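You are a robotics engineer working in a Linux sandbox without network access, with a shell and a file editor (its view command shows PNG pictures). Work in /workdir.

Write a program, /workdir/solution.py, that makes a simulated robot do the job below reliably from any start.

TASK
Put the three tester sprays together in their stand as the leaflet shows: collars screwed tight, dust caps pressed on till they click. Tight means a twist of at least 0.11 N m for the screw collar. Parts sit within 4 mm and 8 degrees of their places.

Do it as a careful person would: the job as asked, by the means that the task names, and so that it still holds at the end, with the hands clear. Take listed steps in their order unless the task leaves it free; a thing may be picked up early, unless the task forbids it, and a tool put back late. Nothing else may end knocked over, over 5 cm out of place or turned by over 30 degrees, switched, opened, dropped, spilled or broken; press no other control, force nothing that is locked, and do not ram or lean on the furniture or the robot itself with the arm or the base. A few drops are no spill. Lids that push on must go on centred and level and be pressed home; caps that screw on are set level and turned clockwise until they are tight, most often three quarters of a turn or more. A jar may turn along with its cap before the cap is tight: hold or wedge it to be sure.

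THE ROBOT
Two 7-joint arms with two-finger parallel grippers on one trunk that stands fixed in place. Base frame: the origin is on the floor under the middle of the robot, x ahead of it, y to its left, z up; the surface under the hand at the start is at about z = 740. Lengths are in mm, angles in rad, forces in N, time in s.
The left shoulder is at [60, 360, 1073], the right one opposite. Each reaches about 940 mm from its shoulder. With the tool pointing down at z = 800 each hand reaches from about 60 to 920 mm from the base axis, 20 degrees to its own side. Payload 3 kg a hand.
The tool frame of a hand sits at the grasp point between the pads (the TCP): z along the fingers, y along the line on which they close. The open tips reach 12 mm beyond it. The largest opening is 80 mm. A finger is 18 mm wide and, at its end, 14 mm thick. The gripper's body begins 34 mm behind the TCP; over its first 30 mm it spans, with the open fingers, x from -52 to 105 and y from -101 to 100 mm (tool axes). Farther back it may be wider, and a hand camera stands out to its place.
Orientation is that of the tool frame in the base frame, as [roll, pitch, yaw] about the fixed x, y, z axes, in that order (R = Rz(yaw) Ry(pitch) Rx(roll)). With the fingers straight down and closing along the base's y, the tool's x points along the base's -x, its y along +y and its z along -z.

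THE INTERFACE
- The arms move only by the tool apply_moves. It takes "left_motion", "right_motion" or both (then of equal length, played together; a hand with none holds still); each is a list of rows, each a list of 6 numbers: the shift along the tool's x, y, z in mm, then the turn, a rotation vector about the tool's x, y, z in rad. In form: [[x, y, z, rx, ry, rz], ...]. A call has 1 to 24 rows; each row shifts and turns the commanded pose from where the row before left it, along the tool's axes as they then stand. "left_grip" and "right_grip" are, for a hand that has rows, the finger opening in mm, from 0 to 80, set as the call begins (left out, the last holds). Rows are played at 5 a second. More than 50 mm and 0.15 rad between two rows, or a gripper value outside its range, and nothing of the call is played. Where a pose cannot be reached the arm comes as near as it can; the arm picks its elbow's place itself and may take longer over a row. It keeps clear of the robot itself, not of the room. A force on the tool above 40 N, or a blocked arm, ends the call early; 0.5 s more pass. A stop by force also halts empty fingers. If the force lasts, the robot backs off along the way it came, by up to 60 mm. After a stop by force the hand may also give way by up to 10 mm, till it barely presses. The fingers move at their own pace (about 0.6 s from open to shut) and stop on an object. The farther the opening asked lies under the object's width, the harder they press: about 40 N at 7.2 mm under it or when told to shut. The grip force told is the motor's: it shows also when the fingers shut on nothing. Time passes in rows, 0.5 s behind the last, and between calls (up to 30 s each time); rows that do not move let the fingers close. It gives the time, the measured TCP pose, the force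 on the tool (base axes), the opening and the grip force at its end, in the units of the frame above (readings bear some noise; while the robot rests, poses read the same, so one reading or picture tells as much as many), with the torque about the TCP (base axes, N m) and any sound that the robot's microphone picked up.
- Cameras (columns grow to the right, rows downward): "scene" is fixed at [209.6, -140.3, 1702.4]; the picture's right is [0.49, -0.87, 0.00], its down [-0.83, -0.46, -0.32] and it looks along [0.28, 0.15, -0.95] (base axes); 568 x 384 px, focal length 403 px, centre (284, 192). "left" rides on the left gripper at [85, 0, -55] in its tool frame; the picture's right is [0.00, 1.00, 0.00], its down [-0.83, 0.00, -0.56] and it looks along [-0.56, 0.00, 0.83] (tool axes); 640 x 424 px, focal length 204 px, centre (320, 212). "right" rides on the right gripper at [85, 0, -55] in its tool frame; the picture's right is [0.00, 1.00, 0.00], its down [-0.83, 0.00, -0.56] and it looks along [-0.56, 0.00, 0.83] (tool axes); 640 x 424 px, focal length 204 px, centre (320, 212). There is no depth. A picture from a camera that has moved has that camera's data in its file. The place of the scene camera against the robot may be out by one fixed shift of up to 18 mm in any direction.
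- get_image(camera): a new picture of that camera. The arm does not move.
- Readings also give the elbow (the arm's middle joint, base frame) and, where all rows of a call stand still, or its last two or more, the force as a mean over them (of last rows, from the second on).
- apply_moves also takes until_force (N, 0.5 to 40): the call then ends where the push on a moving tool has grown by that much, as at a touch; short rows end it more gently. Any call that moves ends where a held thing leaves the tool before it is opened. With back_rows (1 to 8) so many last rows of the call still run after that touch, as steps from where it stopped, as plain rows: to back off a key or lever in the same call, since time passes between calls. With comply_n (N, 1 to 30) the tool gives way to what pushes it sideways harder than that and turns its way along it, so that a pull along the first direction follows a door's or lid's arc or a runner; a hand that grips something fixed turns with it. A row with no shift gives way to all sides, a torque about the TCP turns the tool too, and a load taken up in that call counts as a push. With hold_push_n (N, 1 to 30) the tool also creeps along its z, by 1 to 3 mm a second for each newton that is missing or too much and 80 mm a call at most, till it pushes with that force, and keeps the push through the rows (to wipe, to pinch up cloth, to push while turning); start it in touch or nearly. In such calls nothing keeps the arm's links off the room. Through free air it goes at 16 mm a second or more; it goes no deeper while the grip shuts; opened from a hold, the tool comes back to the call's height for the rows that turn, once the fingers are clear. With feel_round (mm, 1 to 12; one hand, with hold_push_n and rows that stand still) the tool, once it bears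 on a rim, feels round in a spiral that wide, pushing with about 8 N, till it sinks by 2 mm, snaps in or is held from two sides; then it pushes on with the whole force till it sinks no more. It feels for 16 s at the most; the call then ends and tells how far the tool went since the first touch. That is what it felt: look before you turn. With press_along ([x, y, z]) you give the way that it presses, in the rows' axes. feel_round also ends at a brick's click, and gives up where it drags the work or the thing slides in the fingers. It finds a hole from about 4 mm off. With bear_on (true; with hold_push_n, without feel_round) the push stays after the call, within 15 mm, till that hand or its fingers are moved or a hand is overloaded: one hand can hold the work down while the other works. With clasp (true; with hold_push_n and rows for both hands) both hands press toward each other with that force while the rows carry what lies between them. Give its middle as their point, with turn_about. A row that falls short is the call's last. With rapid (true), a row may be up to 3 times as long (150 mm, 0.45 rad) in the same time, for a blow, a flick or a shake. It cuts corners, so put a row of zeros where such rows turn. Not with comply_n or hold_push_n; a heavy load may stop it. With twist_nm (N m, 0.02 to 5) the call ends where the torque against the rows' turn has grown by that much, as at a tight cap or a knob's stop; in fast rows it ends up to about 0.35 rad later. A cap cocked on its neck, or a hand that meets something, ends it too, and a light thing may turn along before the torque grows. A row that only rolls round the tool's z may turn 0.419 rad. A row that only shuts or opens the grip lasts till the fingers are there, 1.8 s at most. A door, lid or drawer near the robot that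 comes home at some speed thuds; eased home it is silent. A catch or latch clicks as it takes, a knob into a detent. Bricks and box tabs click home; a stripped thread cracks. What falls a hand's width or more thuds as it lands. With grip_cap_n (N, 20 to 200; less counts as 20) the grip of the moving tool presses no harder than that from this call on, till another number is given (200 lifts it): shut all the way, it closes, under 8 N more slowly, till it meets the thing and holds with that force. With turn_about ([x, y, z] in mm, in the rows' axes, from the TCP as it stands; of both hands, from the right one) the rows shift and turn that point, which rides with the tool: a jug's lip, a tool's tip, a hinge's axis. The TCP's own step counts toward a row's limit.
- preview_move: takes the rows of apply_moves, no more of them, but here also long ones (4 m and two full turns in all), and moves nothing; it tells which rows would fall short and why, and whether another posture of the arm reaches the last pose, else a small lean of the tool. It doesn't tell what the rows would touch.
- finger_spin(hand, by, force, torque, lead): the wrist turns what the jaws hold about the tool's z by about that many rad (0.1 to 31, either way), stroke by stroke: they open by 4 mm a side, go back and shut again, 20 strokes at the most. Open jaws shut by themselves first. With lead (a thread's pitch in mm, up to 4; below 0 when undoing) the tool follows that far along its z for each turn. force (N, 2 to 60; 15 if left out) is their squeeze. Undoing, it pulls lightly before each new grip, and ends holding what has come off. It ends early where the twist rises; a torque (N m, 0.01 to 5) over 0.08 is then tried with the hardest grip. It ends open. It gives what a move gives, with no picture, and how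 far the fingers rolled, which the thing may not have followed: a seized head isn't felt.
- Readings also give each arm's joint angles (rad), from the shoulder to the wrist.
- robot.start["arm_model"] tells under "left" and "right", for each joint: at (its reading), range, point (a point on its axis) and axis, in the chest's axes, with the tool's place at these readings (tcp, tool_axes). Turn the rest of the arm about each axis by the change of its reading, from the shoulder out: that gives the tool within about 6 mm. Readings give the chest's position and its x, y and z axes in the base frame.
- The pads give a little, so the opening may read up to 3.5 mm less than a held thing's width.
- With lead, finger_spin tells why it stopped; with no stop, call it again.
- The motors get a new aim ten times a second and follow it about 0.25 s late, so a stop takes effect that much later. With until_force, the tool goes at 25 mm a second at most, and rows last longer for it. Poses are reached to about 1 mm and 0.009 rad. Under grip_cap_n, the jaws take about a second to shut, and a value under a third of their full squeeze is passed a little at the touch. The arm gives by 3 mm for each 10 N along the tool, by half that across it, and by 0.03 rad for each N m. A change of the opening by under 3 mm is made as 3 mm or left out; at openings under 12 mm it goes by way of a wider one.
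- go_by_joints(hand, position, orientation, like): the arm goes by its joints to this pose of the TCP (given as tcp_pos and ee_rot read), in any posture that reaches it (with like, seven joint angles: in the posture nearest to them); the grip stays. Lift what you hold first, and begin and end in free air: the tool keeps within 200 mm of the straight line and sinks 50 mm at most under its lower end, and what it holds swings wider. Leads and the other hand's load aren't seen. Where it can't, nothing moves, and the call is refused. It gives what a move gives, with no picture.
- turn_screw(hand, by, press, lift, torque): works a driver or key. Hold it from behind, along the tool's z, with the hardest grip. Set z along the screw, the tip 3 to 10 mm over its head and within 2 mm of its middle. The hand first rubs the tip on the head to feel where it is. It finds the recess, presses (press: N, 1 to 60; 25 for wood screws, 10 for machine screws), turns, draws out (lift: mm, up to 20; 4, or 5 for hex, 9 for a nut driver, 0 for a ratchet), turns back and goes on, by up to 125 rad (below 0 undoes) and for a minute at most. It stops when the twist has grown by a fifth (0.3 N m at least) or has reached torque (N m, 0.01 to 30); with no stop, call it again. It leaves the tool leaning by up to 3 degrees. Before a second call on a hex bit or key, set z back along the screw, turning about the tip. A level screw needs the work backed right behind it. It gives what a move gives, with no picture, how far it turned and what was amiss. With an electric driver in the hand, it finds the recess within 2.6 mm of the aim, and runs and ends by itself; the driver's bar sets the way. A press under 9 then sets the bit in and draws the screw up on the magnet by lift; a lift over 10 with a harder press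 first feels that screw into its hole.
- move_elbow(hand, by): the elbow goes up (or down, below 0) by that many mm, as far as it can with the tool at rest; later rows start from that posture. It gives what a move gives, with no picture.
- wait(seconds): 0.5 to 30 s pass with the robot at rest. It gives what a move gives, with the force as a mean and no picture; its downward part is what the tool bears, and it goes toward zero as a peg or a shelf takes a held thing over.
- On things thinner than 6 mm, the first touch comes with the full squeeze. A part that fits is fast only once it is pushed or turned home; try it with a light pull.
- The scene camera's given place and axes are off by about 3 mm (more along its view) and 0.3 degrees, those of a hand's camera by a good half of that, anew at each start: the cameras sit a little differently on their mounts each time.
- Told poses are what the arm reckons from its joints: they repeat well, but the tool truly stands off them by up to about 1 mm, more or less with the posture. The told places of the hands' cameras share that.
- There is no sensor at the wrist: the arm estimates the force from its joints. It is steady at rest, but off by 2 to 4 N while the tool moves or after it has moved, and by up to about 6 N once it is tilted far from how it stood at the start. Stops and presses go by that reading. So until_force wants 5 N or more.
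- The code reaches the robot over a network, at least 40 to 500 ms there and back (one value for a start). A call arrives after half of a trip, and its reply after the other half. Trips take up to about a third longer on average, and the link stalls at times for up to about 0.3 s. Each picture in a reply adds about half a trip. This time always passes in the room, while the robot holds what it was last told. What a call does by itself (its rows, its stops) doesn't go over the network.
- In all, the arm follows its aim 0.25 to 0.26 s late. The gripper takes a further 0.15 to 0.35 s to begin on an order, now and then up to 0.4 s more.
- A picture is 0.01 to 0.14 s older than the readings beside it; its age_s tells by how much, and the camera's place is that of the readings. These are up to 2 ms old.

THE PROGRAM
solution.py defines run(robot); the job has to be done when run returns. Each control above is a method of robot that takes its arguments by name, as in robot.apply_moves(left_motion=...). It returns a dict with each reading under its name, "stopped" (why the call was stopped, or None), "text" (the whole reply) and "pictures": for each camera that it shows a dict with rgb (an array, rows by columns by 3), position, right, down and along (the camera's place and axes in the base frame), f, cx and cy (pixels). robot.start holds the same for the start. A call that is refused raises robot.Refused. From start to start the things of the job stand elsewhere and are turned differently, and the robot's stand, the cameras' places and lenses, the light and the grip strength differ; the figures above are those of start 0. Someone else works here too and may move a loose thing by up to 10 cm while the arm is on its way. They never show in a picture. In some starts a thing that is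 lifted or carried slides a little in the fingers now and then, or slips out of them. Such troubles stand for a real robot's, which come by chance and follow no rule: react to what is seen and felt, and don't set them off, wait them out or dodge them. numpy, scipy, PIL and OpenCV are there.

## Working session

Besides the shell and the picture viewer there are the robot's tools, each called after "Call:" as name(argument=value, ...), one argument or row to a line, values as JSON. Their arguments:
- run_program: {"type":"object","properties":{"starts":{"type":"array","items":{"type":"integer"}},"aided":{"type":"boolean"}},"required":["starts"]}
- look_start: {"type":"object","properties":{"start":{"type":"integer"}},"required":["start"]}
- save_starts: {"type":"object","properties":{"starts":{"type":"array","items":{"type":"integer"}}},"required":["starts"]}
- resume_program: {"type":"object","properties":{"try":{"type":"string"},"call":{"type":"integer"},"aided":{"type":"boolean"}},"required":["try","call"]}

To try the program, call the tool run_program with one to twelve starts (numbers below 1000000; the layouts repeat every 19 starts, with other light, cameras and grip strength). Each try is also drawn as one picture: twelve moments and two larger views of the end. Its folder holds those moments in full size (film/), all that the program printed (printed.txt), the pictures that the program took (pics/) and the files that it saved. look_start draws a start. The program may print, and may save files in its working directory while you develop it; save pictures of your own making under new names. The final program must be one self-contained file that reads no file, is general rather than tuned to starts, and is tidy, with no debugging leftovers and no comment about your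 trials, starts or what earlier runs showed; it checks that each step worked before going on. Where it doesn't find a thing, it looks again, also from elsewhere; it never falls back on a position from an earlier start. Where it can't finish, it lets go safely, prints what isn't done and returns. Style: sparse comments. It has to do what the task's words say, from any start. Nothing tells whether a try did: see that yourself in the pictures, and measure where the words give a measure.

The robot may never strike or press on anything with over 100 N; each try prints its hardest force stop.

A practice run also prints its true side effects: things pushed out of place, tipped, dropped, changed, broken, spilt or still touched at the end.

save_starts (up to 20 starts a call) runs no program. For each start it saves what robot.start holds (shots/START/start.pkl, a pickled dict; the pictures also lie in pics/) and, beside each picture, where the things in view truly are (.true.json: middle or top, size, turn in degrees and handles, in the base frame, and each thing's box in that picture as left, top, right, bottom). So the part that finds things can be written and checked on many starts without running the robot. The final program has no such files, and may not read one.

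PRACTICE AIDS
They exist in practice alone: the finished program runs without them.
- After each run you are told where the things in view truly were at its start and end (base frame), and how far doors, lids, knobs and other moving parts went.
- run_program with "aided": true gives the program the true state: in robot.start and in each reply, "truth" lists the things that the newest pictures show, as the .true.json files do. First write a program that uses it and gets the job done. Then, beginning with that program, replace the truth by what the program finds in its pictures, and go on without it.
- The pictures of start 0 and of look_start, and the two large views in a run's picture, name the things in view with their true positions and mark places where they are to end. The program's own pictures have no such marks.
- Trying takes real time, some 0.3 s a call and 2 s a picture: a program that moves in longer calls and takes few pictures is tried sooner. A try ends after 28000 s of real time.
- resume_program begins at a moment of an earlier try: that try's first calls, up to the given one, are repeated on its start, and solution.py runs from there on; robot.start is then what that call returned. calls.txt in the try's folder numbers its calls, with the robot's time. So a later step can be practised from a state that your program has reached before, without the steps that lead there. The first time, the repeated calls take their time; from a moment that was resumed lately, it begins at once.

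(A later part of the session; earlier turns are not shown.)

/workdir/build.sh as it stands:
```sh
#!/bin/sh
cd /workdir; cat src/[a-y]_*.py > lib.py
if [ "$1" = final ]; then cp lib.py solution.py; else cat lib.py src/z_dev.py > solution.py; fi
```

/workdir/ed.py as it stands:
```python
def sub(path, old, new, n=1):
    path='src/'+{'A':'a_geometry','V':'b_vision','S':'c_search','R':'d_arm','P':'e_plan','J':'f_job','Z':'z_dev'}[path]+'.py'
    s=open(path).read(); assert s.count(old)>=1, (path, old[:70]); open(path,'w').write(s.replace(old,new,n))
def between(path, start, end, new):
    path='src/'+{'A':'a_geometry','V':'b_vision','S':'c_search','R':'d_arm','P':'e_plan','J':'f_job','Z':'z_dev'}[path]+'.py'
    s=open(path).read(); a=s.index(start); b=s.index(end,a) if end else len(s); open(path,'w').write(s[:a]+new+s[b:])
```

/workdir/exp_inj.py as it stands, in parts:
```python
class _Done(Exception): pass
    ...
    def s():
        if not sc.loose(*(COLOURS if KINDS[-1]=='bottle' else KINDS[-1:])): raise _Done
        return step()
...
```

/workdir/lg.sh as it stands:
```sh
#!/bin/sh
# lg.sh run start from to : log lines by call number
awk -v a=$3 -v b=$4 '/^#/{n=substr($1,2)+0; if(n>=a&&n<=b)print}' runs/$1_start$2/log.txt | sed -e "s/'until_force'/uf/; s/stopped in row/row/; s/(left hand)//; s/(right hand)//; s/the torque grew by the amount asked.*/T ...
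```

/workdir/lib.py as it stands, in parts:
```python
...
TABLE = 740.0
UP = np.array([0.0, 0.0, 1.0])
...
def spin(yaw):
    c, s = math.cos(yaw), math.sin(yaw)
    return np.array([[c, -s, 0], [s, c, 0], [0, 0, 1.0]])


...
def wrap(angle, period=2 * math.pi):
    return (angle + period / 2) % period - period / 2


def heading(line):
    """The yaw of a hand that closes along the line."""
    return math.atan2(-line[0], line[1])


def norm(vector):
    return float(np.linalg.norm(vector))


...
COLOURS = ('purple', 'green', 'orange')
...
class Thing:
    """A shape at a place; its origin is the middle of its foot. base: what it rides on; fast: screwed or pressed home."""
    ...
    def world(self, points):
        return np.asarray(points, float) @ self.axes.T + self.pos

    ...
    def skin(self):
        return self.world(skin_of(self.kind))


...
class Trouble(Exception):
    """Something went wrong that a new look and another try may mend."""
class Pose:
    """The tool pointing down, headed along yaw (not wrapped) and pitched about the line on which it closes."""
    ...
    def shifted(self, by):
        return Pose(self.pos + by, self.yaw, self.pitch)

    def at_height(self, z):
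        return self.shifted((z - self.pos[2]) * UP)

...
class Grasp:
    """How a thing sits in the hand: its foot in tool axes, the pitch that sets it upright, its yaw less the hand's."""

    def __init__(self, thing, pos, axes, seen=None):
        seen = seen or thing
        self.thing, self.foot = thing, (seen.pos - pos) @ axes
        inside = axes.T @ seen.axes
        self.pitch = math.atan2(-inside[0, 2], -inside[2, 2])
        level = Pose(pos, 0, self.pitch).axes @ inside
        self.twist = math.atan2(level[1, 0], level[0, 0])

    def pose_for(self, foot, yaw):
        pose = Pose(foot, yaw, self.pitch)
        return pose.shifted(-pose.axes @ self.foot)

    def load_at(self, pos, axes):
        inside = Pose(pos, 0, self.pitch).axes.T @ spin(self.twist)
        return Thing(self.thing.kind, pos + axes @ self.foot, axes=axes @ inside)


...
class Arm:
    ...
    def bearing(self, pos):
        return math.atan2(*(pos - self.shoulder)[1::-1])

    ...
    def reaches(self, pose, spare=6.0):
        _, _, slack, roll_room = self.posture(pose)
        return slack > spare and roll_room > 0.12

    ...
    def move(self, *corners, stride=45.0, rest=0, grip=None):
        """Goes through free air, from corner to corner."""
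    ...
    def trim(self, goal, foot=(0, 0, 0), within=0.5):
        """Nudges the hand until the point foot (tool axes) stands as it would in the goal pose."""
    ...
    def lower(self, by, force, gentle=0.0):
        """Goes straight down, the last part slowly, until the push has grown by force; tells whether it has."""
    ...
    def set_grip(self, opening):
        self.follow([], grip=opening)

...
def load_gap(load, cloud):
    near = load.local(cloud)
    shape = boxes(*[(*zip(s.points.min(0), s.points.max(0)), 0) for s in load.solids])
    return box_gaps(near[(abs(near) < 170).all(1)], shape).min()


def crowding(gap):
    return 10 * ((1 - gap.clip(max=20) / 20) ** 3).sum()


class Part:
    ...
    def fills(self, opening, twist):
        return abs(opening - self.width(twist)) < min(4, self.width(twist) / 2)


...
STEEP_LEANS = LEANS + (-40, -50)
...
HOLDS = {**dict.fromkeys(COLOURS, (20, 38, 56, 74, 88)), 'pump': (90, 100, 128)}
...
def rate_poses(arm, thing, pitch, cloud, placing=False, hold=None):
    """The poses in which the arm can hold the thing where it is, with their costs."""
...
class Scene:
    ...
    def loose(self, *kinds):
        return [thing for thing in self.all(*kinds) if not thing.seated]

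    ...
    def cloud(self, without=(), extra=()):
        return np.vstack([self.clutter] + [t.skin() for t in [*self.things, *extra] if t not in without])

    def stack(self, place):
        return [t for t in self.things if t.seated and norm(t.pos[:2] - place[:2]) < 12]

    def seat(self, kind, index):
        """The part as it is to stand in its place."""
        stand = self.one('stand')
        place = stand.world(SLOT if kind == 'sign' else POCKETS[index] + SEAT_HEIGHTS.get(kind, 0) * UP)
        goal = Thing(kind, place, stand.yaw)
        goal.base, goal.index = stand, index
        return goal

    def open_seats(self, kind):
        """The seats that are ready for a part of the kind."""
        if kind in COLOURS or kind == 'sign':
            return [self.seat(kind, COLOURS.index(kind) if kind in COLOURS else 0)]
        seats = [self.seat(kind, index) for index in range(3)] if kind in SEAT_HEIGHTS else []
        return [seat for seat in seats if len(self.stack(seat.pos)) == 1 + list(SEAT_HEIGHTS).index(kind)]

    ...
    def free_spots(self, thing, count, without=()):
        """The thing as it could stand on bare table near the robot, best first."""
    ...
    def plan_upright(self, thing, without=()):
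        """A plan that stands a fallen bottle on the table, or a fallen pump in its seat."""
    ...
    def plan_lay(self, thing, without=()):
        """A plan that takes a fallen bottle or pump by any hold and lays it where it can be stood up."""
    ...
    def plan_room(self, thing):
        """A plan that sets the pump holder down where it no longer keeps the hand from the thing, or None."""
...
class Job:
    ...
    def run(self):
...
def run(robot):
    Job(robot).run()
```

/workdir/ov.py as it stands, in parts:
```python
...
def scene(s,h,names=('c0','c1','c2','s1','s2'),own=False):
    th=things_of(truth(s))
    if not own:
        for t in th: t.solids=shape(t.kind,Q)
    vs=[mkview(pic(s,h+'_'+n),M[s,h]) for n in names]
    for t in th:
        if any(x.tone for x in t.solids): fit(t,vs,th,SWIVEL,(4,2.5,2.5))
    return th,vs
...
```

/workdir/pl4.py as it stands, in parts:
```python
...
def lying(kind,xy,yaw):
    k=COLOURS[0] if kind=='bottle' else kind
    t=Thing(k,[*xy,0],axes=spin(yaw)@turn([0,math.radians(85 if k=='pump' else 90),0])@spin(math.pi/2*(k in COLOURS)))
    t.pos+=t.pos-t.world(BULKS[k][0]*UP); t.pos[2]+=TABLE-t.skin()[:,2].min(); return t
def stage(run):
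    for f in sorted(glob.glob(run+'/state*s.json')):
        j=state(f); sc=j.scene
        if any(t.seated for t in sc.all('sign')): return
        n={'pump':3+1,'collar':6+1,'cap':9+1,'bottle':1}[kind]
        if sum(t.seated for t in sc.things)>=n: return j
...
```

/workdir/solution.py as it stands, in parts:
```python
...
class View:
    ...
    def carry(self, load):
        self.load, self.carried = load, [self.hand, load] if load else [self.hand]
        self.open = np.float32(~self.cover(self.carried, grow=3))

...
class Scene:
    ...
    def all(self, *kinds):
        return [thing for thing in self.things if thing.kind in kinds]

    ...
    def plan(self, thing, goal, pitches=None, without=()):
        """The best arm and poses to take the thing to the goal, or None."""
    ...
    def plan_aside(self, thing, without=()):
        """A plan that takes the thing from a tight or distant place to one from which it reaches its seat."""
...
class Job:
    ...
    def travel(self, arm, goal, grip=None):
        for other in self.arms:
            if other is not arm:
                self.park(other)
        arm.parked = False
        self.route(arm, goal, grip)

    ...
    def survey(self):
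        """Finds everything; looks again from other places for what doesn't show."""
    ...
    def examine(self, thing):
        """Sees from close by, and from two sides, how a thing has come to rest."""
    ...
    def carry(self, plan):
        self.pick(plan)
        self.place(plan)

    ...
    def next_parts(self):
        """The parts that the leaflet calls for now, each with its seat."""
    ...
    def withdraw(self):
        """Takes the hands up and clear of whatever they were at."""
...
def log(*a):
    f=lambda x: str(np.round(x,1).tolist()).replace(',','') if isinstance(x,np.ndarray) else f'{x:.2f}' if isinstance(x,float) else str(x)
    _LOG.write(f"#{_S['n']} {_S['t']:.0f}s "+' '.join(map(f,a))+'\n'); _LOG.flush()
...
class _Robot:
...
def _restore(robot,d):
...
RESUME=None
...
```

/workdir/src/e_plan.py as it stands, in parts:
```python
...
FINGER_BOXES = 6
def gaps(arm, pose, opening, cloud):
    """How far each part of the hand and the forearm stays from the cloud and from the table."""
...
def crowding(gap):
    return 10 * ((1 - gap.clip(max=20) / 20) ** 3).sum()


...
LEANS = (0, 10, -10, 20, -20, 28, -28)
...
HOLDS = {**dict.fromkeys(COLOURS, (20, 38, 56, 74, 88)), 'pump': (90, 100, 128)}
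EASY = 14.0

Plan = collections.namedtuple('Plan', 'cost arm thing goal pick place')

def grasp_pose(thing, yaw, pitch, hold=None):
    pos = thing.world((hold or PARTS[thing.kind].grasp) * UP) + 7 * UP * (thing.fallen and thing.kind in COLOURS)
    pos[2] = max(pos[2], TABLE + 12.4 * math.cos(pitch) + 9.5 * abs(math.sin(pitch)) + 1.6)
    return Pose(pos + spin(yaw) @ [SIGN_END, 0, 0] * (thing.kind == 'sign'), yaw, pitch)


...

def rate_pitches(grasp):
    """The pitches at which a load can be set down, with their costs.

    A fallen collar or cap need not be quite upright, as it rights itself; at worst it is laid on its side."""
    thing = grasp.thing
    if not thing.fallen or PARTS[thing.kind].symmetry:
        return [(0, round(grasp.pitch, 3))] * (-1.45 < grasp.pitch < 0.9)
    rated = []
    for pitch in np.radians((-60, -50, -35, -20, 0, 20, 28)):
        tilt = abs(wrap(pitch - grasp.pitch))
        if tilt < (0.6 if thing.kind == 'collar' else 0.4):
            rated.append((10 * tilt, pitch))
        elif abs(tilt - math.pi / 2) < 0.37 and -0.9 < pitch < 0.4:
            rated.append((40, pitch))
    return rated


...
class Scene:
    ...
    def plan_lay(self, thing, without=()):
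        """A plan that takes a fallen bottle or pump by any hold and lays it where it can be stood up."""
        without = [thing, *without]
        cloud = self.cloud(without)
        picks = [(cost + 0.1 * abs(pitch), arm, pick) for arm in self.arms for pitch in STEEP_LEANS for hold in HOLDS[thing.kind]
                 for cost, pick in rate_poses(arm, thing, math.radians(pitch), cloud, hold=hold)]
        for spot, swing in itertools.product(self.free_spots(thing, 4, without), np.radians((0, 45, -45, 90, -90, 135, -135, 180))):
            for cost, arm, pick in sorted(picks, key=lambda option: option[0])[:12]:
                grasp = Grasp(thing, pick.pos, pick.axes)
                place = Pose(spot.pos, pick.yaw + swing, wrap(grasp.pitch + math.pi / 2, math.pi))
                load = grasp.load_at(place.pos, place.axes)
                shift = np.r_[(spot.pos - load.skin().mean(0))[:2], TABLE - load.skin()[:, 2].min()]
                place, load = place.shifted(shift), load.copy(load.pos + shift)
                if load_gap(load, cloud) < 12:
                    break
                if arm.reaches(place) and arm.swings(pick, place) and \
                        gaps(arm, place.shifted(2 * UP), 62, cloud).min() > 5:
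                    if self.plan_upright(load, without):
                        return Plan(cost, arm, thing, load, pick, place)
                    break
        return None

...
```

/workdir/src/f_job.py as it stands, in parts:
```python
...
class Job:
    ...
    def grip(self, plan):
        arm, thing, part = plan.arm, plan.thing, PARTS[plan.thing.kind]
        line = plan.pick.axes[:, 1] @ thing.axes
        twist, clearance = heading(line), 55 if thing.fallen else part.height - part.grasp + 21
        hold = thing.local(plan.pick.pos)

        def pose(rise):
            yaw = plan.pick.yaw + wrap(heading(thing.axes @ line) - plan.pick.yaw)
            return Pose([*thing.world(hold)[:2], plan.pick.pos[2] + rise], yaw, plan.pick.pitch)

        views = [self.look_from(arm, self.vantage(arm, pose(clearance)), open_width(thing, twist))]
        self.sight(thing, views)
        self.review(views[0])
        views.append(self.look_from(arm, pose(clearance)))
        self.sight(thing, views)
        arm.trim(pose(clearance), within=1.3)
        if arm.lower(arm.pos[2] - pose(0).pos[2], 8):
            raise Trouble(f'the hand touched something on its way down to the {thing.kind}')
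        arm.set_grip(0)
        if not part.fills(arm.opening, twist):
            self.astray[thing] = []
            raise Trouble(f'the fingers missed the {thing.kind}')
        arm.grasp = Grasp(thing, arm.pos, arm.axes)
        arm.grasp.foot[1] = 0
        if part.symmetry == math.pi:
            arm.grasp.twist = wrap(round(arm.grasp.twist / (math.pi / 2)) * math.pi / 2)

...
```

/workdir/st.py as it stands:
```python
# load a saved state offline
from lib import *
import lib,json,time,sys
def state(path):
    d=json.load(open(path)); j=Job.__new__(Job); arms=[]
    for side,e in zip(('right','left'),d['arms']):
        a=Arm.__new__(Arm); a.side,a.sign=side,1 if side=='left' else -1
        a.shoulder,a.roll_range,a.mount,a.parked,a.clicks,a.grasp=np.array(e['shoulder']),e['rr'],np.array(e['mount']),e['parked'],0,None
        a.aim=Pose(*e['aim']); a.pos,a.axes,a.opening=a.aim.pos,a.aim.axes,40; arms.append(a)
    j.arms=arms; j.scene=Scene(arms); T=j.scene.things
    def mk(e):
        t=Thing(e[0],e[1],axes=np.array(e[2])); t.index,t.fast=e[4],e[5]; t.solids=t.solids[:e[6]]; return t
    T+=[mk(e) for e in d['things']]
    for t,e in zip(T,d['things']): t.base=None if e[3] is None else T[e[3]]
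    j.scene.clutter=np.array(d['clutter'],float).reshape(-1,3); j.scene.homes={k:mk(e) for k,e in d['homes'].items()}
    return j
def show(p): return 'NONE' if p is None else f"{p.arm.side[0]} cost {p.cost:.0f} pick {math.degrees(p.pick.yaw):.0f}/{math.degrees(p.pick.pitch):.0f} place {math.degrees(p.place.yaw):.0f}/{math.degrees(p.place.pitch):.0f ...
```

```bash
cd /workdir; tail -22 runs/025_start12/log.txt | cut -c1-150 | grep -E "File|Error|DROP" | tail -5; for s in 0 6 10 12; do echo == $s; grep -E "^#[0-9]+ [0-9]+s (PICK|DROP|TROUBLE in (pick|place)|SET_DOWN|EXAMINE|END|  FALLEN)" runs/025_start$s/log.txt | sed 's/stopped: .*/../; s/ real.*//' | cut -c1-135 | tail -17; done
```

```text
  File "solution.py", line 1874, in g
  File "solution.py", line 1770, in withdraw
  File "solution.py", line 1936, in f
    log('DROP',arm.grasp.thing.kind,arm.pos)
AttributeError: 'NoneType' object has no attribute 'thing'
== 0
#79 205s   FALLEN green 2 [654.9 -191.7 757.3] tilt 89 TRUE[0.7 -0.0 -0.2] dyaw -0.5 tilt 90
#79 205s PICK green right cost 7 at [ 655. -192.  757.] yaw -12 pitch 10 to [ 600. -180.  740.] spot
#86 223s SET_DOWN 
#90 234s EXAMINE green
#95 245s   FALLEN green 2 [599.9 -173.4 740.0] tilt 0 TRUE[1.1 -0.6 0.0] dyaw -0.7 tilt 0
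#95 245s PICK green right cost 1 at [ 600. -173.  740.] yaw 1 pitch 0 to [618.  17. 750.] seat
#113 282s PICK purple right cost 1 at [ 340. -138.  740.] yaw 79 pitch 0 to [613. -61. 750.] seat
#129 310s PICK pump left cost 9 at [554. 234. 754.] yaw -2 pitch 0 to [613. -61. 760.] seat
#143 346s TROUBLE in place the left arm was ..
#160 377s PICK pump left cost 9 at [650. 232. 754.] yaw -2 pitch 0 to [618.  17. 760.] seat
#177 420s PICK pump left cost 8 at [602. 233. 754.] yaw -2 pitch 0 to [623.  96. 760.] seat
#186 441s DROP pump [610.5 180.7 1017.2]
#188 444s TROUBLE in place the left arm was ..
#204 470s   FALLEN pump 6 [693.7 237.9 743.6] tilt 86 TRUE[4.2 -12.2 -0.8] dyaw -15.2 tilt 85
#204 470s EXAMINE pump
#209 493s   FALLEN pump 8 [698.0 225.8 741.4] tilt 85 TRUE[0.2 -0.1 0.4] dyaw -50.7 tilt 85
#245 568s END
== 6
#61 157s PICK green right cost 12 at [564. -84. 765.] yaw 206 pitch 10 to [615. -60. 740.] spot
#70 176s SET_DOWN 
#75 189s EXAMINE green
#79 195s   FALLEN green 2 [614.5 -65.4 740.0] tilt 0 TRUE[-0.5 -1.6 0.0] dyaw -0.7 tilt 0
#79 195s PICK green right cost 1 at [614. -65. 740.] yaw 2 pitch 0 to [615. 125. 750.] seat
#96 226s PICK cap left cost 2 at [732. 155. 740.] yaw -20 pitch 0 to [ 600. -105.  740.] spot
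#112 255s PICK orange left cost 1 at [473. -35. 740.] yaw -30 pitch 0 to [616.  48. 750.] seat
#129 284s PICK purple left cost 3 at [409.  38. 740.] yaw 52 pitch 0 to [612. 203. 750.] seat
#146 311s PICK pump left cost 4 at [512. 317. 754.] yaw -3 pitch 0 to [612. 202. 760.] seat
#161 341s PICK pump left cost 5 at [560. 314. 754.] yaw -23 pitch 0 to [614. 124. 760.] seat
#169 355s DROP pump [594.5 192.0 1019.1]
#171 358s TROUBLE in place the left arm was ..
#187 382s   FALLEN pump 6 [503.8 231.9 744.1] tilt 85 TRUE[0.1 0.4 -2.0] dyaw -49.4 tilt 85
#187 382s EXAMINE pump
#192 403s   FALLEN pump 8 [503.5 231.7 742.2] tilt 85 TRUE[0.4 0.6 -0.3] dyaw 2.4 tilt 85
#192 403s PICK pump left cost 5 at [608. 312. 754.] yaw -23 pitch 0 to [615. 125. 760.] seat
#244 508s END
== 10
#40 98s EXAMINE purple
#45 122s   FALLEN purple 8 [728.3 -28.4 740.0] tilt 0 TRUE[1.7 -0.6 0.0] dyaw -1.8 tilt 0
#45 122s PICK purple right cost 3 at [728. -28. 740.] yaw -0 pitch 0 to [618.  47. 750.] seat
#62 173s PICK green right cost 2 at [ 709. -152.  740.] yaw 100 pitch 0 to [616. -29. 750.] seat
#81 209s PICK orange right cost 1 at [420.  77. 740.] yaw 34 pitch 0 to [ 614. -107.  750.] seat
#99 245s PICK pump left cost 6 at [598. 187. 754.] yaw -19 pitch 0 to [617.  49. 760.] seat
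#108 267s DROP pump [599.5 185.5 1002.3]
#110 270s TROUBLE in place the left arm was ..
#126 300s   FALLEN pump 6 [599.3 142.4 809.5] tilt 43 TRUE[0.8 -0.2 -0.1] dyaw 42.5 tilt 42
#126 300s EXAMINE pump
#131 321s   FALLEN pump 8 [600.1 142.7 808.1] tilt 42 TRUE[0.3 -0.2 1.1] dyaw -10.0 tilt 42
#131 321s PICK pump left cost 4 at [600. 143. 808.] yaw -93 pitch 0 to [618.  48. 760.] seat
#147 369s PICK pump left cost 5 at [646. 188. 754.] yaw -30 pitch 0 to [616. -32. 760.] seat
#149 373s TROUBLE in pick the pump is not where it was
#165 404s PICK pump left cost 6 at [706. 175. 754.] yaw -11 pitch 0 to [616. -30. 760.] seat
#182 450s PICK pump left cost 5 at [664. 152. 754.] yaw -11 pitch 0 to [ 615. -109.  760.] seat
#198 488s END
== 12
#103 245s TROUBLE in place the right arm was ..
#119 271s   FALLEN orange 6 [646.9 -315.3 740.0] tilt 0 TRUE[-3.9 0.3 0.0] dyaw -6.5 tilt 0
#119 271s EXAMINE orange
#124 301s   FALLEN orange 8 [642.5 -314.8 740.0] tilt 0 TRUE[0.5 -0.2 0.0] dyaw 0.7 tilt 0
#124 301s PICK orange right cost 2 at [ 643. -315.  740.] yaw 66 pitch 0 to [ 611. -206.  750.] seat
#133 331s TROUBLE in pick the right arm was ..
#134 332s SET_DOWN 
#152 361s   FALLEN orange 6 [644.1 -313.2 740.0] tilt 0 TRUE[-4.1 0.2 0.0] dyaw -6.9 tilt 0
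#152 361s EXAMINE orange
#157 390s   FALLEN orange 8 [640.0 -312.6 740.0] tilt 0 TRUE[0.0 -0.4 0.0] dyaw 0.7 tilt 0
#157 390s PICK orange right cost 2 at [ 640. -313.  740.] yaw 66 pitch 0 to [ 611. -206.  750.] seat
#175 434s PICK purple right cost 2 at [ 415. -197.  740.] yaw 0 pitch 0 to [632. -51. 750.] seat
#193 464s PICK pump right cost 5 at [576. 130. 754.] yaw 20 pitch 0 to [632. -52. 760.] seat
#210 498s PICK pump right cost 5 at [621. 113. 754.] yaw 20 pitch 0 to [ 622. -129.  760.] seat
#226 531s PICK pump right cost 7 at [666.  97. 754.] yaw 30 pitch 0 to [ 611. -206.  760.] seat
#234 546s TROUBLE in pick the right arm was ..
#236 548s END
```

```bash
cd /workdir && for s in 2 4 8 14; do echo == $s; awk '/DROP pump/{f=1} f' runs/025_start$s/log.txt | grep -E "^#[0-9]+ [0-9]+s (PICK|DROP|TROUBLE in (pick|place)|SET_DOWN|END|  FALLEN)" | sed 's/stopped: .*/../; s/ real.*//' | cut -c1-135 | head -9; done; cat pl6.py; ./lg.sh 025 0 137 144 130 | grep -v -E "presence|locate"
```

```text
== 2
#160 380s DROP pump [671.8 103.3 1001.5]
#162 384s TROUBLE in place the left arm was ..
#178 412s PICK pump right cost 7 at [671. 103. 754.] yaw 29 pitch 0 to [669. -73. 760.] seat
#193 451s PICK pump left cost 14 at [768.  99. 754.] yaw -31 pitch 10 to [ 667. -151.  760.] seat
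#210 492s END
== 4
#129 289s DROP pump [694.6 -94.9 1023.7]
#131 293s TROUBLE in place the left arm was ..
#147 321s PICK pump left cost 15 at [725. 185. 754.] yaw -23 pitch 10 to [ 673. -170.  760.] seat
#165 364s END
== 8
#174 393s DROP pump [702.0 102.2 1002.4]
#176 396s TROUBLE in place the left arm was ..
#192 421s PICK pump left cost 8 at [702. 102. 754.] yaw -27 pitch 0 to [675. -87. 760.] seat
#209 464s PICK pump left cost 14 at [750. 105. 754.] yaw -27 pitch 10 to [ 674. -165.  760.] seat
#225 496s END
== 14
#186 370s DROP pump [722.2 114.4 1001.3]
#188 372s TROUBLE in place the left arm was ..
#204 396s PICK pump right cost 14 at [725. 113. 754.] yaw 35 pitch 10 to [ 666. -144.  760.] seat
#220 430s END
import sys; sys.argv+=['1']
from pl4 import *
import multiprocessing as mp
def one(run):
    rng=np.random.default_rng(int(run.split('start')[1])); j=stage(run)
    if not j: return []
    sc=j.scene; old=(sc.loose(*COLOURS) if kind=='bottle' else sc.loose(kind))[0]; seat=sc.open_seats(old.kind)[0]; sc.things.remove(old); out=[]
    for _ in range(int(sys.argv[2])):
        while 1:
            t=lying(kind,(old.pos+rng.random()*(seat.pos-old.pos))[:2]+rng.normal(0,50,2),rng.random()*6.28)
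            if kind=='bottle': t=Thing(old.kind,t.pos,axes=t.axes)
            if load_gap(t,sc.cloud())>1 and t.pos[0]>380: break
        sc.things.append(t); t0=time.time(); a=sc.plan_upright(t); t1=time.time(); b=a or sc.plan_lay(t) or sc.plan_room(t); t2=time.time()
        out.append((a,b,t1-t0,t2-t1,t.world(60*UP).round(),run)); sc.things.remove(t)
    return [(a and show(a),b and show(b),*r) for a,b,*r in out]
if __name__=='__main__':
    R=sum(mp.Pool(2).map(one,sorted(glob.glob('runs/020_start*')),1),[])
    print(kind,len(R),np.mean([[r[0] is not None,r[1] is not None,r[2],r[3]] for r in R],0).round(2),'max t',max(r[2]+r[3] for r in R))
    print([(r[5][14:],r[4][:2].astype(int).tolist(),round(r[3])) for r in R if not r[1]])
    for r in R[:0]: print(r[0],r[1])
#137 331s PLACE pump real 486
#139 335s   inhand pump n dfoot [0.0 0.0 0.0] dpitch 0.0 before TRUE[-0.5 0.1 -0.0] dy after TRUE[-0.5 0.1 -0.0] dyaw -0.0
#141 340s   inhand pump n dfoot [0.0 0.0 0.0] dpitch 0.0 before TRUE[0.2 0.4 -0.4] dya after TRUE[0.2 0.4 -0.4] dyaw -0.1
#141 340s SINK  real 504
#143 346s     l 17 {uf: 6} [614.2 -61.5 920.1] yaw -0.063 F [0.8 1.5 0.3] Mz 0.02 op 0.00 row 8 : the held thing left the tool; th
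#143 346s TROUBLE in sink the left arm was stopped: row 8 : the held thing left the tool; the commanded pose is now the measured o
#143 346s TROUBLE in place the left arm was stopped: row 8 : the held thing left the tool; the commanded pose is now the measured 
#143 346s WITHDRAW  real 511
```

```bash
cd /workdir && cp src/e_plan.py /tmp/e_before.py && PYTHONPATH=. python3 - <<'E'
from ed import *
sub('R','''    """How a thing sits in the hand: its foot in tool axes, the pitch that sets it upright, its yaw less the hand's."""
''','''    """How a thing sits in the hand: its foot in tool axes, the pitch that sets it upright, its yaw less the hand's.

    The pads square it, unless they close along it."""
''')
sub('R','''        self.twist = math.atan2(level[1, 0], level[0, 0])
''','''        self.twist = math.atan2(level[1, 0], level[0, 0])
        self.lengthwise = inside if abs(inside[1, 2]) > 0.9 else None
''')
sub('R','''        inside = Pose(pos, 0, self.pitch).axes.T @ spin(self.twist)
''','''        inside = Pose(pos, 0, self.pitch).axes.T @ spin(self.twist) if self.lengthwise is None else self.lengthwise
''')
sub('P','''def rate_pitches(grasp):''','''def rate_pinches(arm, pump, pitch, cloud):
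    """The poses in which the pads' edges take a lying pump by its flange, closing along it, with their costs."""
    rated = []
    for laps, side in itertools.product(range(-3, 4), (-1, 1)):
        pose = Pose(pump.world(109 * UP), heading(pump.axes[:, 2]) + laps * math.pi, pitch)
        pose = pose.shifted(side * 15.5 * pose.axes[:, 0])
        pose = pose.shifted(-max(0, lowest_tcp(pitch) - pose.pos[2]) / math.cos(pitch) * pose.axes[:, 2])
        beside = pose.shifted(side * SIDESTEP * spin(pose.yaw)[:, 0] * -1)
        if abs(pump.axes[2, 2]) < 0.2 and abs(pose.yaw - arm.bearing(pump.pos)) < 3.8 and \\
                norm(pose.pos - pump.world(109 * UP)) < 17.5 and arm.reaches(pose) and arm.reaches(pose.shifted(100 * UP)):
            gap = np.minimum(gaps(arm, pose, 23, cloud), gaps(arm, beside, 23, cloud))
            if gap[:FINGER_BOXES].min() > 1.5 and gap[FINGER_BOXES:].min() > 3.5:
                rated.append((20 + crowding(gap), pose))
    return rated


def rate_pitches(grasp):''')
sub('P','''def grasp_pose(thing, yaw, pitch, hold=None):''','''def lowest_tcp(pitch):
    return TABLE + 12.4 * math.cos(pitch) + 9.5 * abs(math.sin(pitch)) + 1.6


def grasp_pose(thing, yaw, pitch, hold=None):''')
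sub('P','''max(pos[2], TABLE + 12.4 * math.cos(pitch) + 9.5 * abs(math.sin(pitch)) + 1.6)''','max(pos[2], lowest_tcp(pitch))')
sub('P','''EASY = 14.0
''','''SIDESTEP = 5.0
EASY = 14.0
''')
sub('P','''hold=hold)]
''','''hold=hold)]
        if thing.kind == 'pump':
            picks += [(cost + 0.1 * abs(pitch), arm, pick) for arm in self.arms for pitch in LEANS
                      for cost, pick in rate_pinches(arm, thing, math.radians(pitch), cloud)]
''')
sub('P','''                place = Pose(spot.pos, pick.yaw + swing, wrap(grasp.pitch + math.pi / 2, math.pi))
''','''                pitch = wrap(grasp.pitch + math.pi / 2, math.pi) if grasp.lengthwise is None else pick.pitch
                place = Pose(spot.pos, pick.yaw + swing, pitch)
''')
E
./build.sh; export OMP_NUM_THREADS=1; time python3 pl6.py pump 5
```

```text
pump 50 [0.06 0.66 0.3  2.08] max t 4.433295965194702
[('0', [628, 156], 3), ('0', [550, -20], 2), ('11', [733, 135], 4), ('15', [607, 73], 4), ('15', [703, 72], 3), ('16', [790, 123], 1), ('6', [713, 49], 2), ('6', [670, 127], 4), ('7', [781, 283], 3), ('7', [711, 236], 2), ('7', [772, 71], 1), ('7', [749, 149], 1), ('9', [849, 56], 1), ('9', [828, -44], 0), ('9', [822, 34], 1), ('9', [770, -85], 1), ('9', [811, 4], 1)]
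real	1m4.026s
user	1m49.362s
sys	0m12.945s
```

```bash
cd /workdir && cat > pl7.py <<'E'
import sys; sys.argv+=['1']
from pl4 import *
import multiprocessing as mp
def one(run):
    rng=np.random.default_rng(int(run.split('start')[1])); j=stage(run)
    if not j: return []
    sc=j.scene; old=(sc.loose(*COLOURS) if kind=='bottle' else sc.loose(kind))[0]; seat=sc.open_seats(old.kind)[0]; sc.things.remove(old); out=[]
    for _ in range(int(sys.argv[2])):
        while 1:
            t=lying(kind,(old.pos+rng.random()*(seat.pos-old.pos))[:2]+rng.normal(0,50,2),rng.random()*6.28)
            if kind=='bottle': t=Thing(old.kind,t.pos,axes=t.axes)
            if load_gap(t,sc.cloud())>1 and t.pos[0]>380: break
        sc.things.append(t); b=sc.plan_upright(t) or sc.plan_lay(t) or sc.plan_room(t)
        im=None
        if not b:
            cl=sc.cloud([t]); n1=sum(len(rate_poses(a,t,math.radians(p),cl,hold=h)) for a in sc.arms for p in STEEP_LEANS for h in HOLDS[t.kind]); n2=sum(len(rate_pinches(a,t,math.radians(p),cl)) for a in sc.arms for p in LEANS) if kind=='pump' else 0
            im=np.full((300,300,3),255,np.uint8); cl=cl[cl[:,2].argsort()]
            px=lambda P:(np.c_[(400-P[:,1])*.4,(1050-P[:,0])*.4]).astype(int).clip(0,299)
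            for (u,v),z in zip(px(cl),cl[:,2]): c=int(max(0,220-(z-740)*1.5)); im[v:v+2,u:u+2]=c
            for u,v in px(t.skin()): im[v,u]=(0,0,255)
            cv2.putText(im,f"{run[14:]} x{t.world(109*UP)[0]:.0f} n{n1},{n2}",(3,295),0,.5,(255,0,0))
        out.append(im); sc.things.remove(t)
    return out
if __name__=='__main__':
    R=sum(mp.Pool(2).map(one,sorted(glob.glob('runs/020_start*')),1),[]); F=[r for r in R if r is not None]; print(len(R),len(F)); F=F[:20]
    F+=[np.zeros_like(F[0])]*(-len(F)%5); cv2.imwrite('v/a.png',np.vstack([np.hstack(F[i:i+5]) for i in range(0,len(F),5)]))
E
export OMP_NUM_THREADS=1; python3 pl7.py pump 5
```

```text
50 17
```

View /workdir/v/a.png

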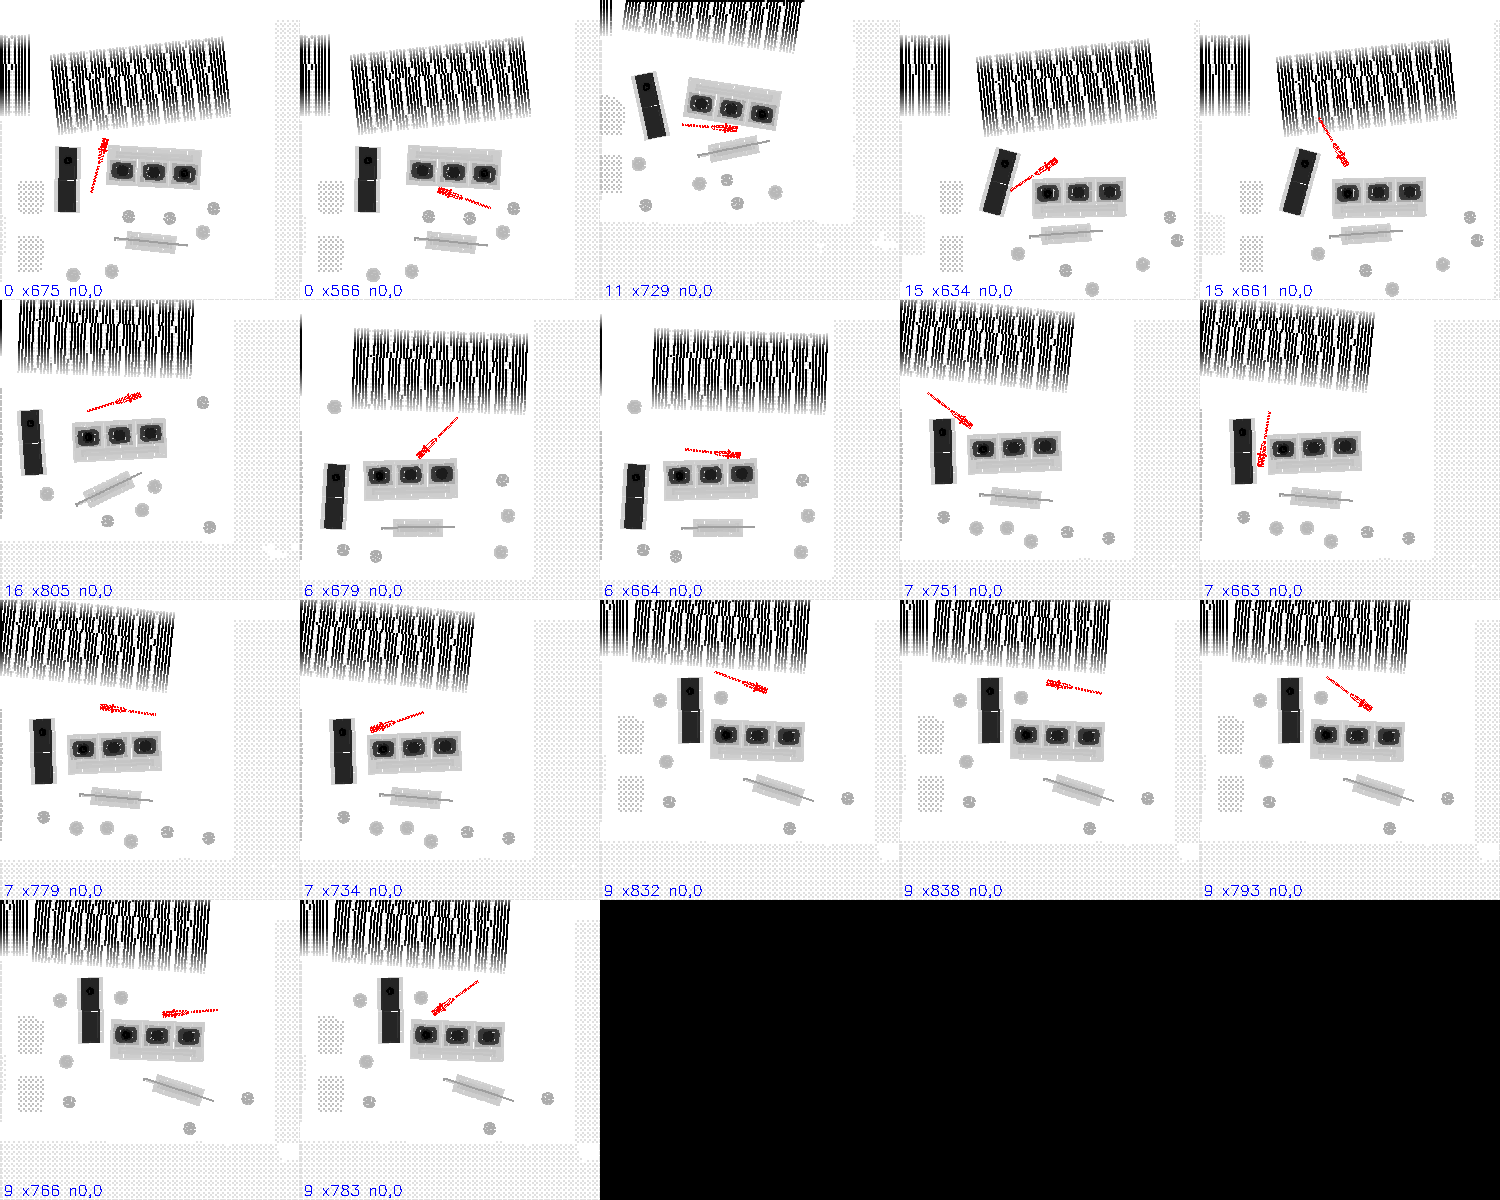

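```bash
cd /workdir && PYTHONPATH=. python3 - <<'E'
from ed import *
between('P','def rate_pinches(','def rate_pitches(','''def rate_pinches(arm, pump, pitch, cloud):
    """The poses in which the pads' edges take a lying pump by its flange, closing along it, with their costs."""
    flange, rated = pump.world(FLANGE * UP), []
    for laps, side in itertools.product(range(-3, 4), (-1, 1)):
        pose = Pose(flange, heading(pump.axes[:, 2]) + laps * math.pi, pitch)
        pose = pose.shifted(side * 14.5 * pose.axes[:, 0])
        back = max(0, lowest_tcp(pitch) - pose.pos[2]) / math.cos(pitch)
        pose = pose.shifted(-back * pose.axes[:, 2])
        if abs(pump.axes[2, 2]) < 0.2 and back < 8 and abs(pose.yaw - arm.bearing(flange)) < 3.8 and \\
                arm.reaches(pose) and arm.reaches(pose.shifted(100 * UP)):
            gap = np.minimum(*(gaps(arm, at, 28, cloud) for at in (pose, pose.shifted(sidestep(pump, pose)))))
            if fits(gap):
                rated.append((20 + crowding(gap), pose))
    return rated


def sidestep(pump, pose):
    """The shift that takes pinching fingers clear of the pump's side."""
    return (pose.pos - pump.world(FLANGE * UP)) * [0.4, 0.4, 0]


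''')
sub('P','SIDESTEP = 5.0\n','FLANGE = 109.0\n')
sub('P','''        if gap[:FINGER_BOXES].min() > 1.5 and gap[FINGER_BOXES:].min() > 3.5:
            stretch''','''        if fits(gap):
            stretch''')
sub('P','''def crowding(gap):''','''def fits(gap):
    return gap[:FINGER_BOXES].min() > 1.5 and gap[FINGER_BOXES:].min() > 3.5


def crowding(gap):''')
between('J','''        arm.trim(pose(clearance), within=1.3)''','''        if part.symmetry == math.pi:''','''        lengthwise = abs(line[2]) > 0.9
        aside = sidestep(thing, pose(0)) * lengthwise
        arm.trim(pose(clearance).shifted(aside), within=1.3)
        if arm.lower(arm.pos[2] - pose(0).pos[2], 8):
            raise Trouble(f'the hand touched something on its way down to the {thing.kind}')
        if lengthwise:
            arm.move(arm.aim.shifted(-aside), stride=1)
        arm.set_grip(0)
        if not (arm.opening < 4 if lengthwise else part.fills(arm.opening, twist)):
            self.astray[thing] = []
            raise Trouble(f'the fingers missed the {thing.kind}')
        arm.grasp = Grasp(thing, arm.pos, arm.axes)
        arm.grasp.foot[1] *= lengthwise
''')
E
grep -n "def between" -A8 ed.py; ./build.sh; ls runs/025_start6/ | grep state | tail -8 | tr '\n' ' '; ls runs/025_start0/ | grep state | tail -8 | tr '\n' ' '; cat st.py; grep -n "def grip" -A34 src/f_job.py | tail -20
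```

```text
4:def between(path, start, end, new):
5-    path='src/'+{'A':'a_geometry','V':'b_vision','S':'c_search','R':'d_arm','P':'e_plan','J':'f_job','Z':'z_dev'}[path]+'.py'
6-    s=open(path).read(); a=s.index(start); b=s.index(end,a) if end else len(s); open(path,'w').write(s[:a]+new+s[b:])
state187s.json state192s.json state208s.json state208w.json state224s.json state224w.json state240s.json state240w.json state188w.json state204s.json state209s.json state209w.json state225s.json state225w.json state241s.json state241w.json # load a saved state offline
from lib import *
import lib,json,time,sys
def state(path):
    d=json.load(open(path)); j=Job.__new__(Job); arms=[]
    for side,e in zip(('right','left'),d['arms']):
        a=Arm.__new__(Arm); a.side,a.sign=side,1 if side=='left' else -1
        a.shoulder,a.roll_range,a.mount,a.parked,a.clicks,a.grasp=np.array(e['shoulder']),e['rr'],np.array(e['mount']),e['parked'],0,None
        a.aim=Pose(*e['aim']); a.pos,a.axes,a.opening=a.aim.pos,a.aim.axes,40; arms.append(a)
    j.arms=arms; j.scene=Scene(arms); T=j.scene.things
    def mk(e):
        t=Thing(e[0],e[1],axes=np.array(e[2])); t.index,t.fast=e[4],e[5]; t.solids=t.solids[:e[6]]; return t
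    T+=[mk(e) for e in d['things']]
    for t,e in zip(T,d['things']): t.base=None if e[3] is None else T[e[3]]
    j.scene.clutter=np.array(d['clutter'],float).reshape(-1,3); j.scene.homes={k:mk(e) for k,e in d['homes'].items()}
    return j
def show(p): return 'NONE' if p is None else f"{p.arm.side[0]} cost {p.cost:.0f} pick {math.degrees(p.pick.yaw):.0f}/{math.degrees(p.pick.pitch):.0f} place {math.degrees(p.place.yaw):.0f}/{math.degrees(p.place.pitch):.0f} to {p.goal.pos.round()}"
281-        lengthwise = abs(line[2]) > 0.9
282-        aside = sidestep(thing, pose(0)) * lengthwise
283-        arm.trim(pose(clearance).shifted(aside), within=1.3)
284-        if arm.lower(arm.pos[2] - pose(0).pos[2], 8):
285-            raise Trouble(f'the hand touched something on its way down to the {thing.kind}')
286-        if lengthwise:
287-            arm.move(arm.aim.shifted(-aside), stride=1)
288-        arm.set_grip(0)
289-        if not (arm.opening < 4 if lengthwise else part.fills(arm.opening, twist)):
290-            self.astray[thing] = []
291-            raise Trouble(f'the fingers missed the {thing.kind}')
292-        arm.grasp = Grasp(thing, arm.pos, arm.axes)
293-        arm.grasp.foot[1] *= lengthwise
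294-        if part.symmetry == math.pi:
295-            arm.grasp.twist = wrap(round(arm.grasp.twist / (math.pi / 2)) * math.pi / 2)
296-
297-    def pick(self, plan):
298-        arm, thing = plan.arm, plan.thing
299-        self.grip(plan)
300-        self.errand, thing.base, thing.fast = plan, None, False
```

```bash
cd /workdir && export OMP_NUM_THREADS=1 && python3 - <<'E'
from st import *
for p in ('runs/025_start6/state192s.json','runs/025_start0/state209s.json'):
    j=state(p); sc=j.scene; t=[t for t in sc.all('pump') if t.fallen][0]
    print(t.world(109*UP).round(),show(sc.plan_aside(t)),'|',show(sc.plan_room(t)))
E
cat > res.sh <<'E'
#!/bin/sh
# res.sh statefile [extra python]: dev build that resumes from that state
./build.sh; (echo "RESUME=__import__('json').loads(r'''$(cat $1)''')"; echo "$2") >> solution.py
E
chmod +x res.sh; cat > exp_stop.py <<'E'
_step=Job.step
def step(self):
    if not self.scene.loose(*STOP): print('DONE'); return False
    return _step(self)
Job.step=step
E
./res.sh runs/025_start6/state192s.json "STOP=('pump',)"; cat exp_stop.py >> solution.py; sed -n 190,193p runs/025_start6/calls.txt | cut -c1-100
```

```text
[532. 127. 752.] NONE | NONE
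[724. 120. 751.] NONE | NONE
190 400.3 s get_image
191 403.4 s apply_moves
192 403.6 s get_image
193 412.9 s apply_moves
```

```bash
cd /workdir && export OMP_NUM_THREADS=1 && python3 - <<'E'
from st import *
for p in ('runs/025_start6/state192s.json','runs/025_start0/state209s.json'):
    j=state(p); sc=j.scene; t=[t for t in sc.all('pump') if t.fallen][0]; cl=sc.cloud([t])
    print([(a.side[0],q,round(c),round(math.degrees(po.yaw))) for a in sc.arms for q in LEANS for c,po in rate_pinches(a,t,math.radians(q),cl)])
    print([s.pos[:2].tolist() for s in sc.free_spots(t,4,[t])], [ (s.index) for s in sc.open_seats('pump')])
    seat=sc.open_seats('pump')[0]
    for a in sc.arms:
        for q in (-83,-75,-70,-62,-50,-40,40,50):
            print(a.side[0],q,[(round(c),round(math.degrees(po.yaw))) for c,po in rate_poses(a,seat,math.radians(q),sc.cloud([t]+sc.stack(seat.pos)),placing=True)][:40:4])
E
```

```text
[]
[[420.0, -15.0], [525.0, -45.0], [405.0, 90.0]] [1, 2]
r -83 [(2, 172), (8, 212)]
r -75 [(6, -48), (4, 202)]
r -70 [(5, -58), (2, 192), (3, -128)]
r -62 [(3, -58), (2, 192), (2, -128)]
r -50 [(4, -88), (3, -48), (2, 172), (2, 212), (4, -98)]
r -40 [(2, -88), (2, -48), (4, 142), (2, 182), (2, -108)]
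r 40 [(6, -28), (0, 12), (0, 62), (2, 112)]
r 50 [(0, 42), (3, 132)]
l -83 [(3, -188), (7, -148)]
l -75 [(3, -188), (3, -148)]
l -70 [(3, -188), (2, -148)]
l -62 [(3, -188), (2, -148)]
l -50 [(3, -88), (3, -48), (3, 62), (2, -178), (2, -138), (3, -98)]
l -40 [(1, -88), (1, -48), (2, -8), (6, 32), (2, 122), (3, -188), (2, -148), (1, -108)]
l 40 [(2, -68), (5, -28), (4, -208), (3, -168), (2, -128)]
l 50 [(2, -58), (5, -128)]
[]
[[375.0, -105.0], [465.0, -195.0], [570.0, -210.0], [360.0, 0.0]] [2]
r -83 [(11, 147), (3, 187)]
r -75 [(3, 127), (2, 167)]
r -70 [(3, 127), (2, 167)]
r -62 [(4, 117), (2, 157)]
r -50 [(4, 117), (2, 157), (5, -133), (5, -53)]
r -40 [(3, 117), (2, 157), (6, 197), (2, -63)]
r 40 [(2, 107), (9, 147), (1, 7), (2, 67)]
r 50 [(2, 117)]
l -83 [(12, 147), (3, -173)]
l -75 [(2, 87), (2, 127), (2, -193), (1, 67)]
l -70 [(2, 87), (2, 127), (2, -193), (1, 67)]
l -62 [(2, 87), (2, 127), (2, -193), (1, 57)]
l -50 [(2, 87), (2, 127), (2, -183), (8, -73), (2, 27), (1, 67)]
l -40 [(2, 87), (2, 127), (2, -183), (4, -143), (2, -63), (6, -23), (1, 17), (1, 57)]
l 40 [(8, -223), (4, -183), (2, -143), (1, -53), (0, -3)]
l 50 [(5, -173), (2, -133)]
```

```bash
cd /workdir && export OMP_NUM_THREADS=1 && python3 - <<'E'
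from st import *
np.set_printoptions(linewidth=200,suppress=True)
for p in ('runs/025_start6/state192s.json','runs/025_start0/state209s.json'):
    j=state(p); sc=j.scene; t=[t for t in sc.all('pump') if t.fallen][0]; cl=sc.cloud([t]); a=j.arms[1]
    fl=t.world(109*UP)
    for laps,side in itertools.product((-1,0,1),(-1,1)):
        pose=Pose(fl,heading(t.axes[:,2])+laps*math.pi,0); pose=pose.shifted(side*14.5*pose.axes[:,0]).at_height(754)
        print(round(math.degrees(pose.yaw)),pose.pos.round(),a.reaches(pose),gaps(a,pose,28,cl).round().astype(int))
    print([(k.kind,k.pos.round()[:2].tolist(),round(math.degrees(k.yaw))) for k in sc.all('sign','stand','leaflet','pump holder')])
E
```

```text
-345 [546. 131. 754.] False [-4  8 14  2 11 19  7 -3 -3 22 36  8 13 77]
-345 [518. 123. 754.] False [12 17 24  1 10 14  4 25 24 42 36 34 44 99]
-165 [518. 123. 754.] True [  1  10  14  12  17  24   4  25  19 -14  -3  38  40  99]
-165 [546. 131. 754.] True [ 2 11 19 -4  8 14  7 -3 20 -9 -8 15 13 77]
15 [546. 131. 754.] True [-4  8 14  2 11 19  7 -3 -3 22 36  8 13 77]
15 [518. 123. 754.] True [12 17 24  1 10 14  4 25 24 42 36 34 44 99]
[('pump holder', [560.0, 315.0], -93), ('stand', [602.0, 125.0], -88), ('sign', [481.0, 106.0], 91), ('leaflet', [820.0, 645.0], -90), ('leaflet', [780.0, 60.0], -94)]
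-346 [739. 124. 754.] False [ -3  -1  -3  -4  -1  -1 -12  -7 -10 -12  12   8   9  33]
-346 [710. 117. 754.] False [ 7 14 17 12 15 22 -5 -5 -3 -6 -7 18 35 16]
-166 [710. 117. 754.] True [12 15 22  7 14 17 -5 -5 16  8 -5  8 35 16]
-166 [739. 124. 754.] True [ -4  -1  -1  -3  -1  -3 -12  -7  34  34  -5  10   9  33]
14 [739. 124. 754.] True [ -3  -1  -3  -4  -1  -1 -12  -7 -10 -12  12   8   9  33]
14 [710. 117. 754.] True [ 7 14 17 12 15 22 -5 -5 -3 -6 -7 18 35 16]
[('pump holder', [602.0, 233.0], -92), ('stand', [631.0, 17.0], 87), ('sign', [445.0, 24.0], 84), ('leaflet', [745.0, 40.0], -84), ('leaflet', [770.0, 545.0], -90)]
```

```bash
cd /workdir && for f in $(grep -l "DROP pump" runs/*/log.txt); do echo $f $(grep -c "DROP pump" $f) $(grep "AT pump" $f | sed 's/.*AT pump //; s/yaw/y/' | cut -d'[' -f1-2 | tr -d ',' | tr '\n' ';'); done | cut -c6-200 | head -30
```

```text
021_start19/log.txt 2 [535.0 83.0 752.0] tilt 90 y -64.00 ;[690.0 176.0 752.0] tilt 91 y 32.00 ;
021_start20/log.txt 2 [736.0 105.0 748.0] tilt 85 y -99.00 ;[726.0 -64.0 789.0] tilt 119 y 116.00 ;
021_start21/log.txt 2 [673.0 102.0 823.0] tilt 0 y -143.00 ;[805.0 9.0 748.0] tilt 85 y -168.00 ;
021_start22/log.txt 2 [712.0 0.0 829.0] tilt 0 y -27.00 ;[716.0 -79.0 864.0] tilt 11 y -67.00 ;
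021_start25/log.txt 2 [510.0 315.0 823.0] tilt 0 y -79.00 ;[530.0 237.0 752.0] tilt 90 y -41.00 ;
021_start27/log.txt 2 [640.0 43.0 752.0] tilt 90 y -111.00 ;[790.0 -73.0 748.0] tilt 85 y 19.00 ;
025_start0/log.txt 1
025_start10/log.txt 1
025_start14/log.txt 1
025_start2/log.txt 1
025_start4/log.txt 1
025_start6/log.txt 1
025_start8/log.txt 1
```

```bash
cd /workdir && cat > exp_pinch.py <<'E'
def run(robot):
    robot=_Robot(robot); job=_S['job']=_restore(robot,RESUME); sc=job.scene
    try:
        t,g=job.next_parts()[0]; p=sc.plan(t,g); job.pick(p); arm=p.arm
        spot=sc.free_spots(t,1)[0]; job.travel(arm,Pose(spot.pos+140*UP,arm.aim.yaw,0.1)); arm.set_grip(40); arm.grasp=None
        job.astray[t]=[]; job.withdraw(); job.survey(); holds=HOLDS['pump']; HOLDS['pump']=()
        for k in range(4):
            job.examine(t); plan=sc.plan_lay(t); log('LAY',plan and (plan.arm.side,plan.pick.pos,plan.pick.yaw,plan.pick.pitch,plan.place.pos,plan.place.yaw))
            try: job.carry(plan)
            except Trouble: job.withdraw(); job.astray[t]=[]; job.survey()
        HOLDS['pump']=holds
        while not t.seated: job.step()
        print('DONE')
    except Exception: log(_tb.format_exc()); print(_tb.format_exc().splitlines()[-1][:200])
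    log('END real %.0f'%(_time.time()-_S['t0']))
E
./res.sh runs/025_start6/state146s.json; cat exp_pinch.py >> solution.py
```

```text
(no output)
```

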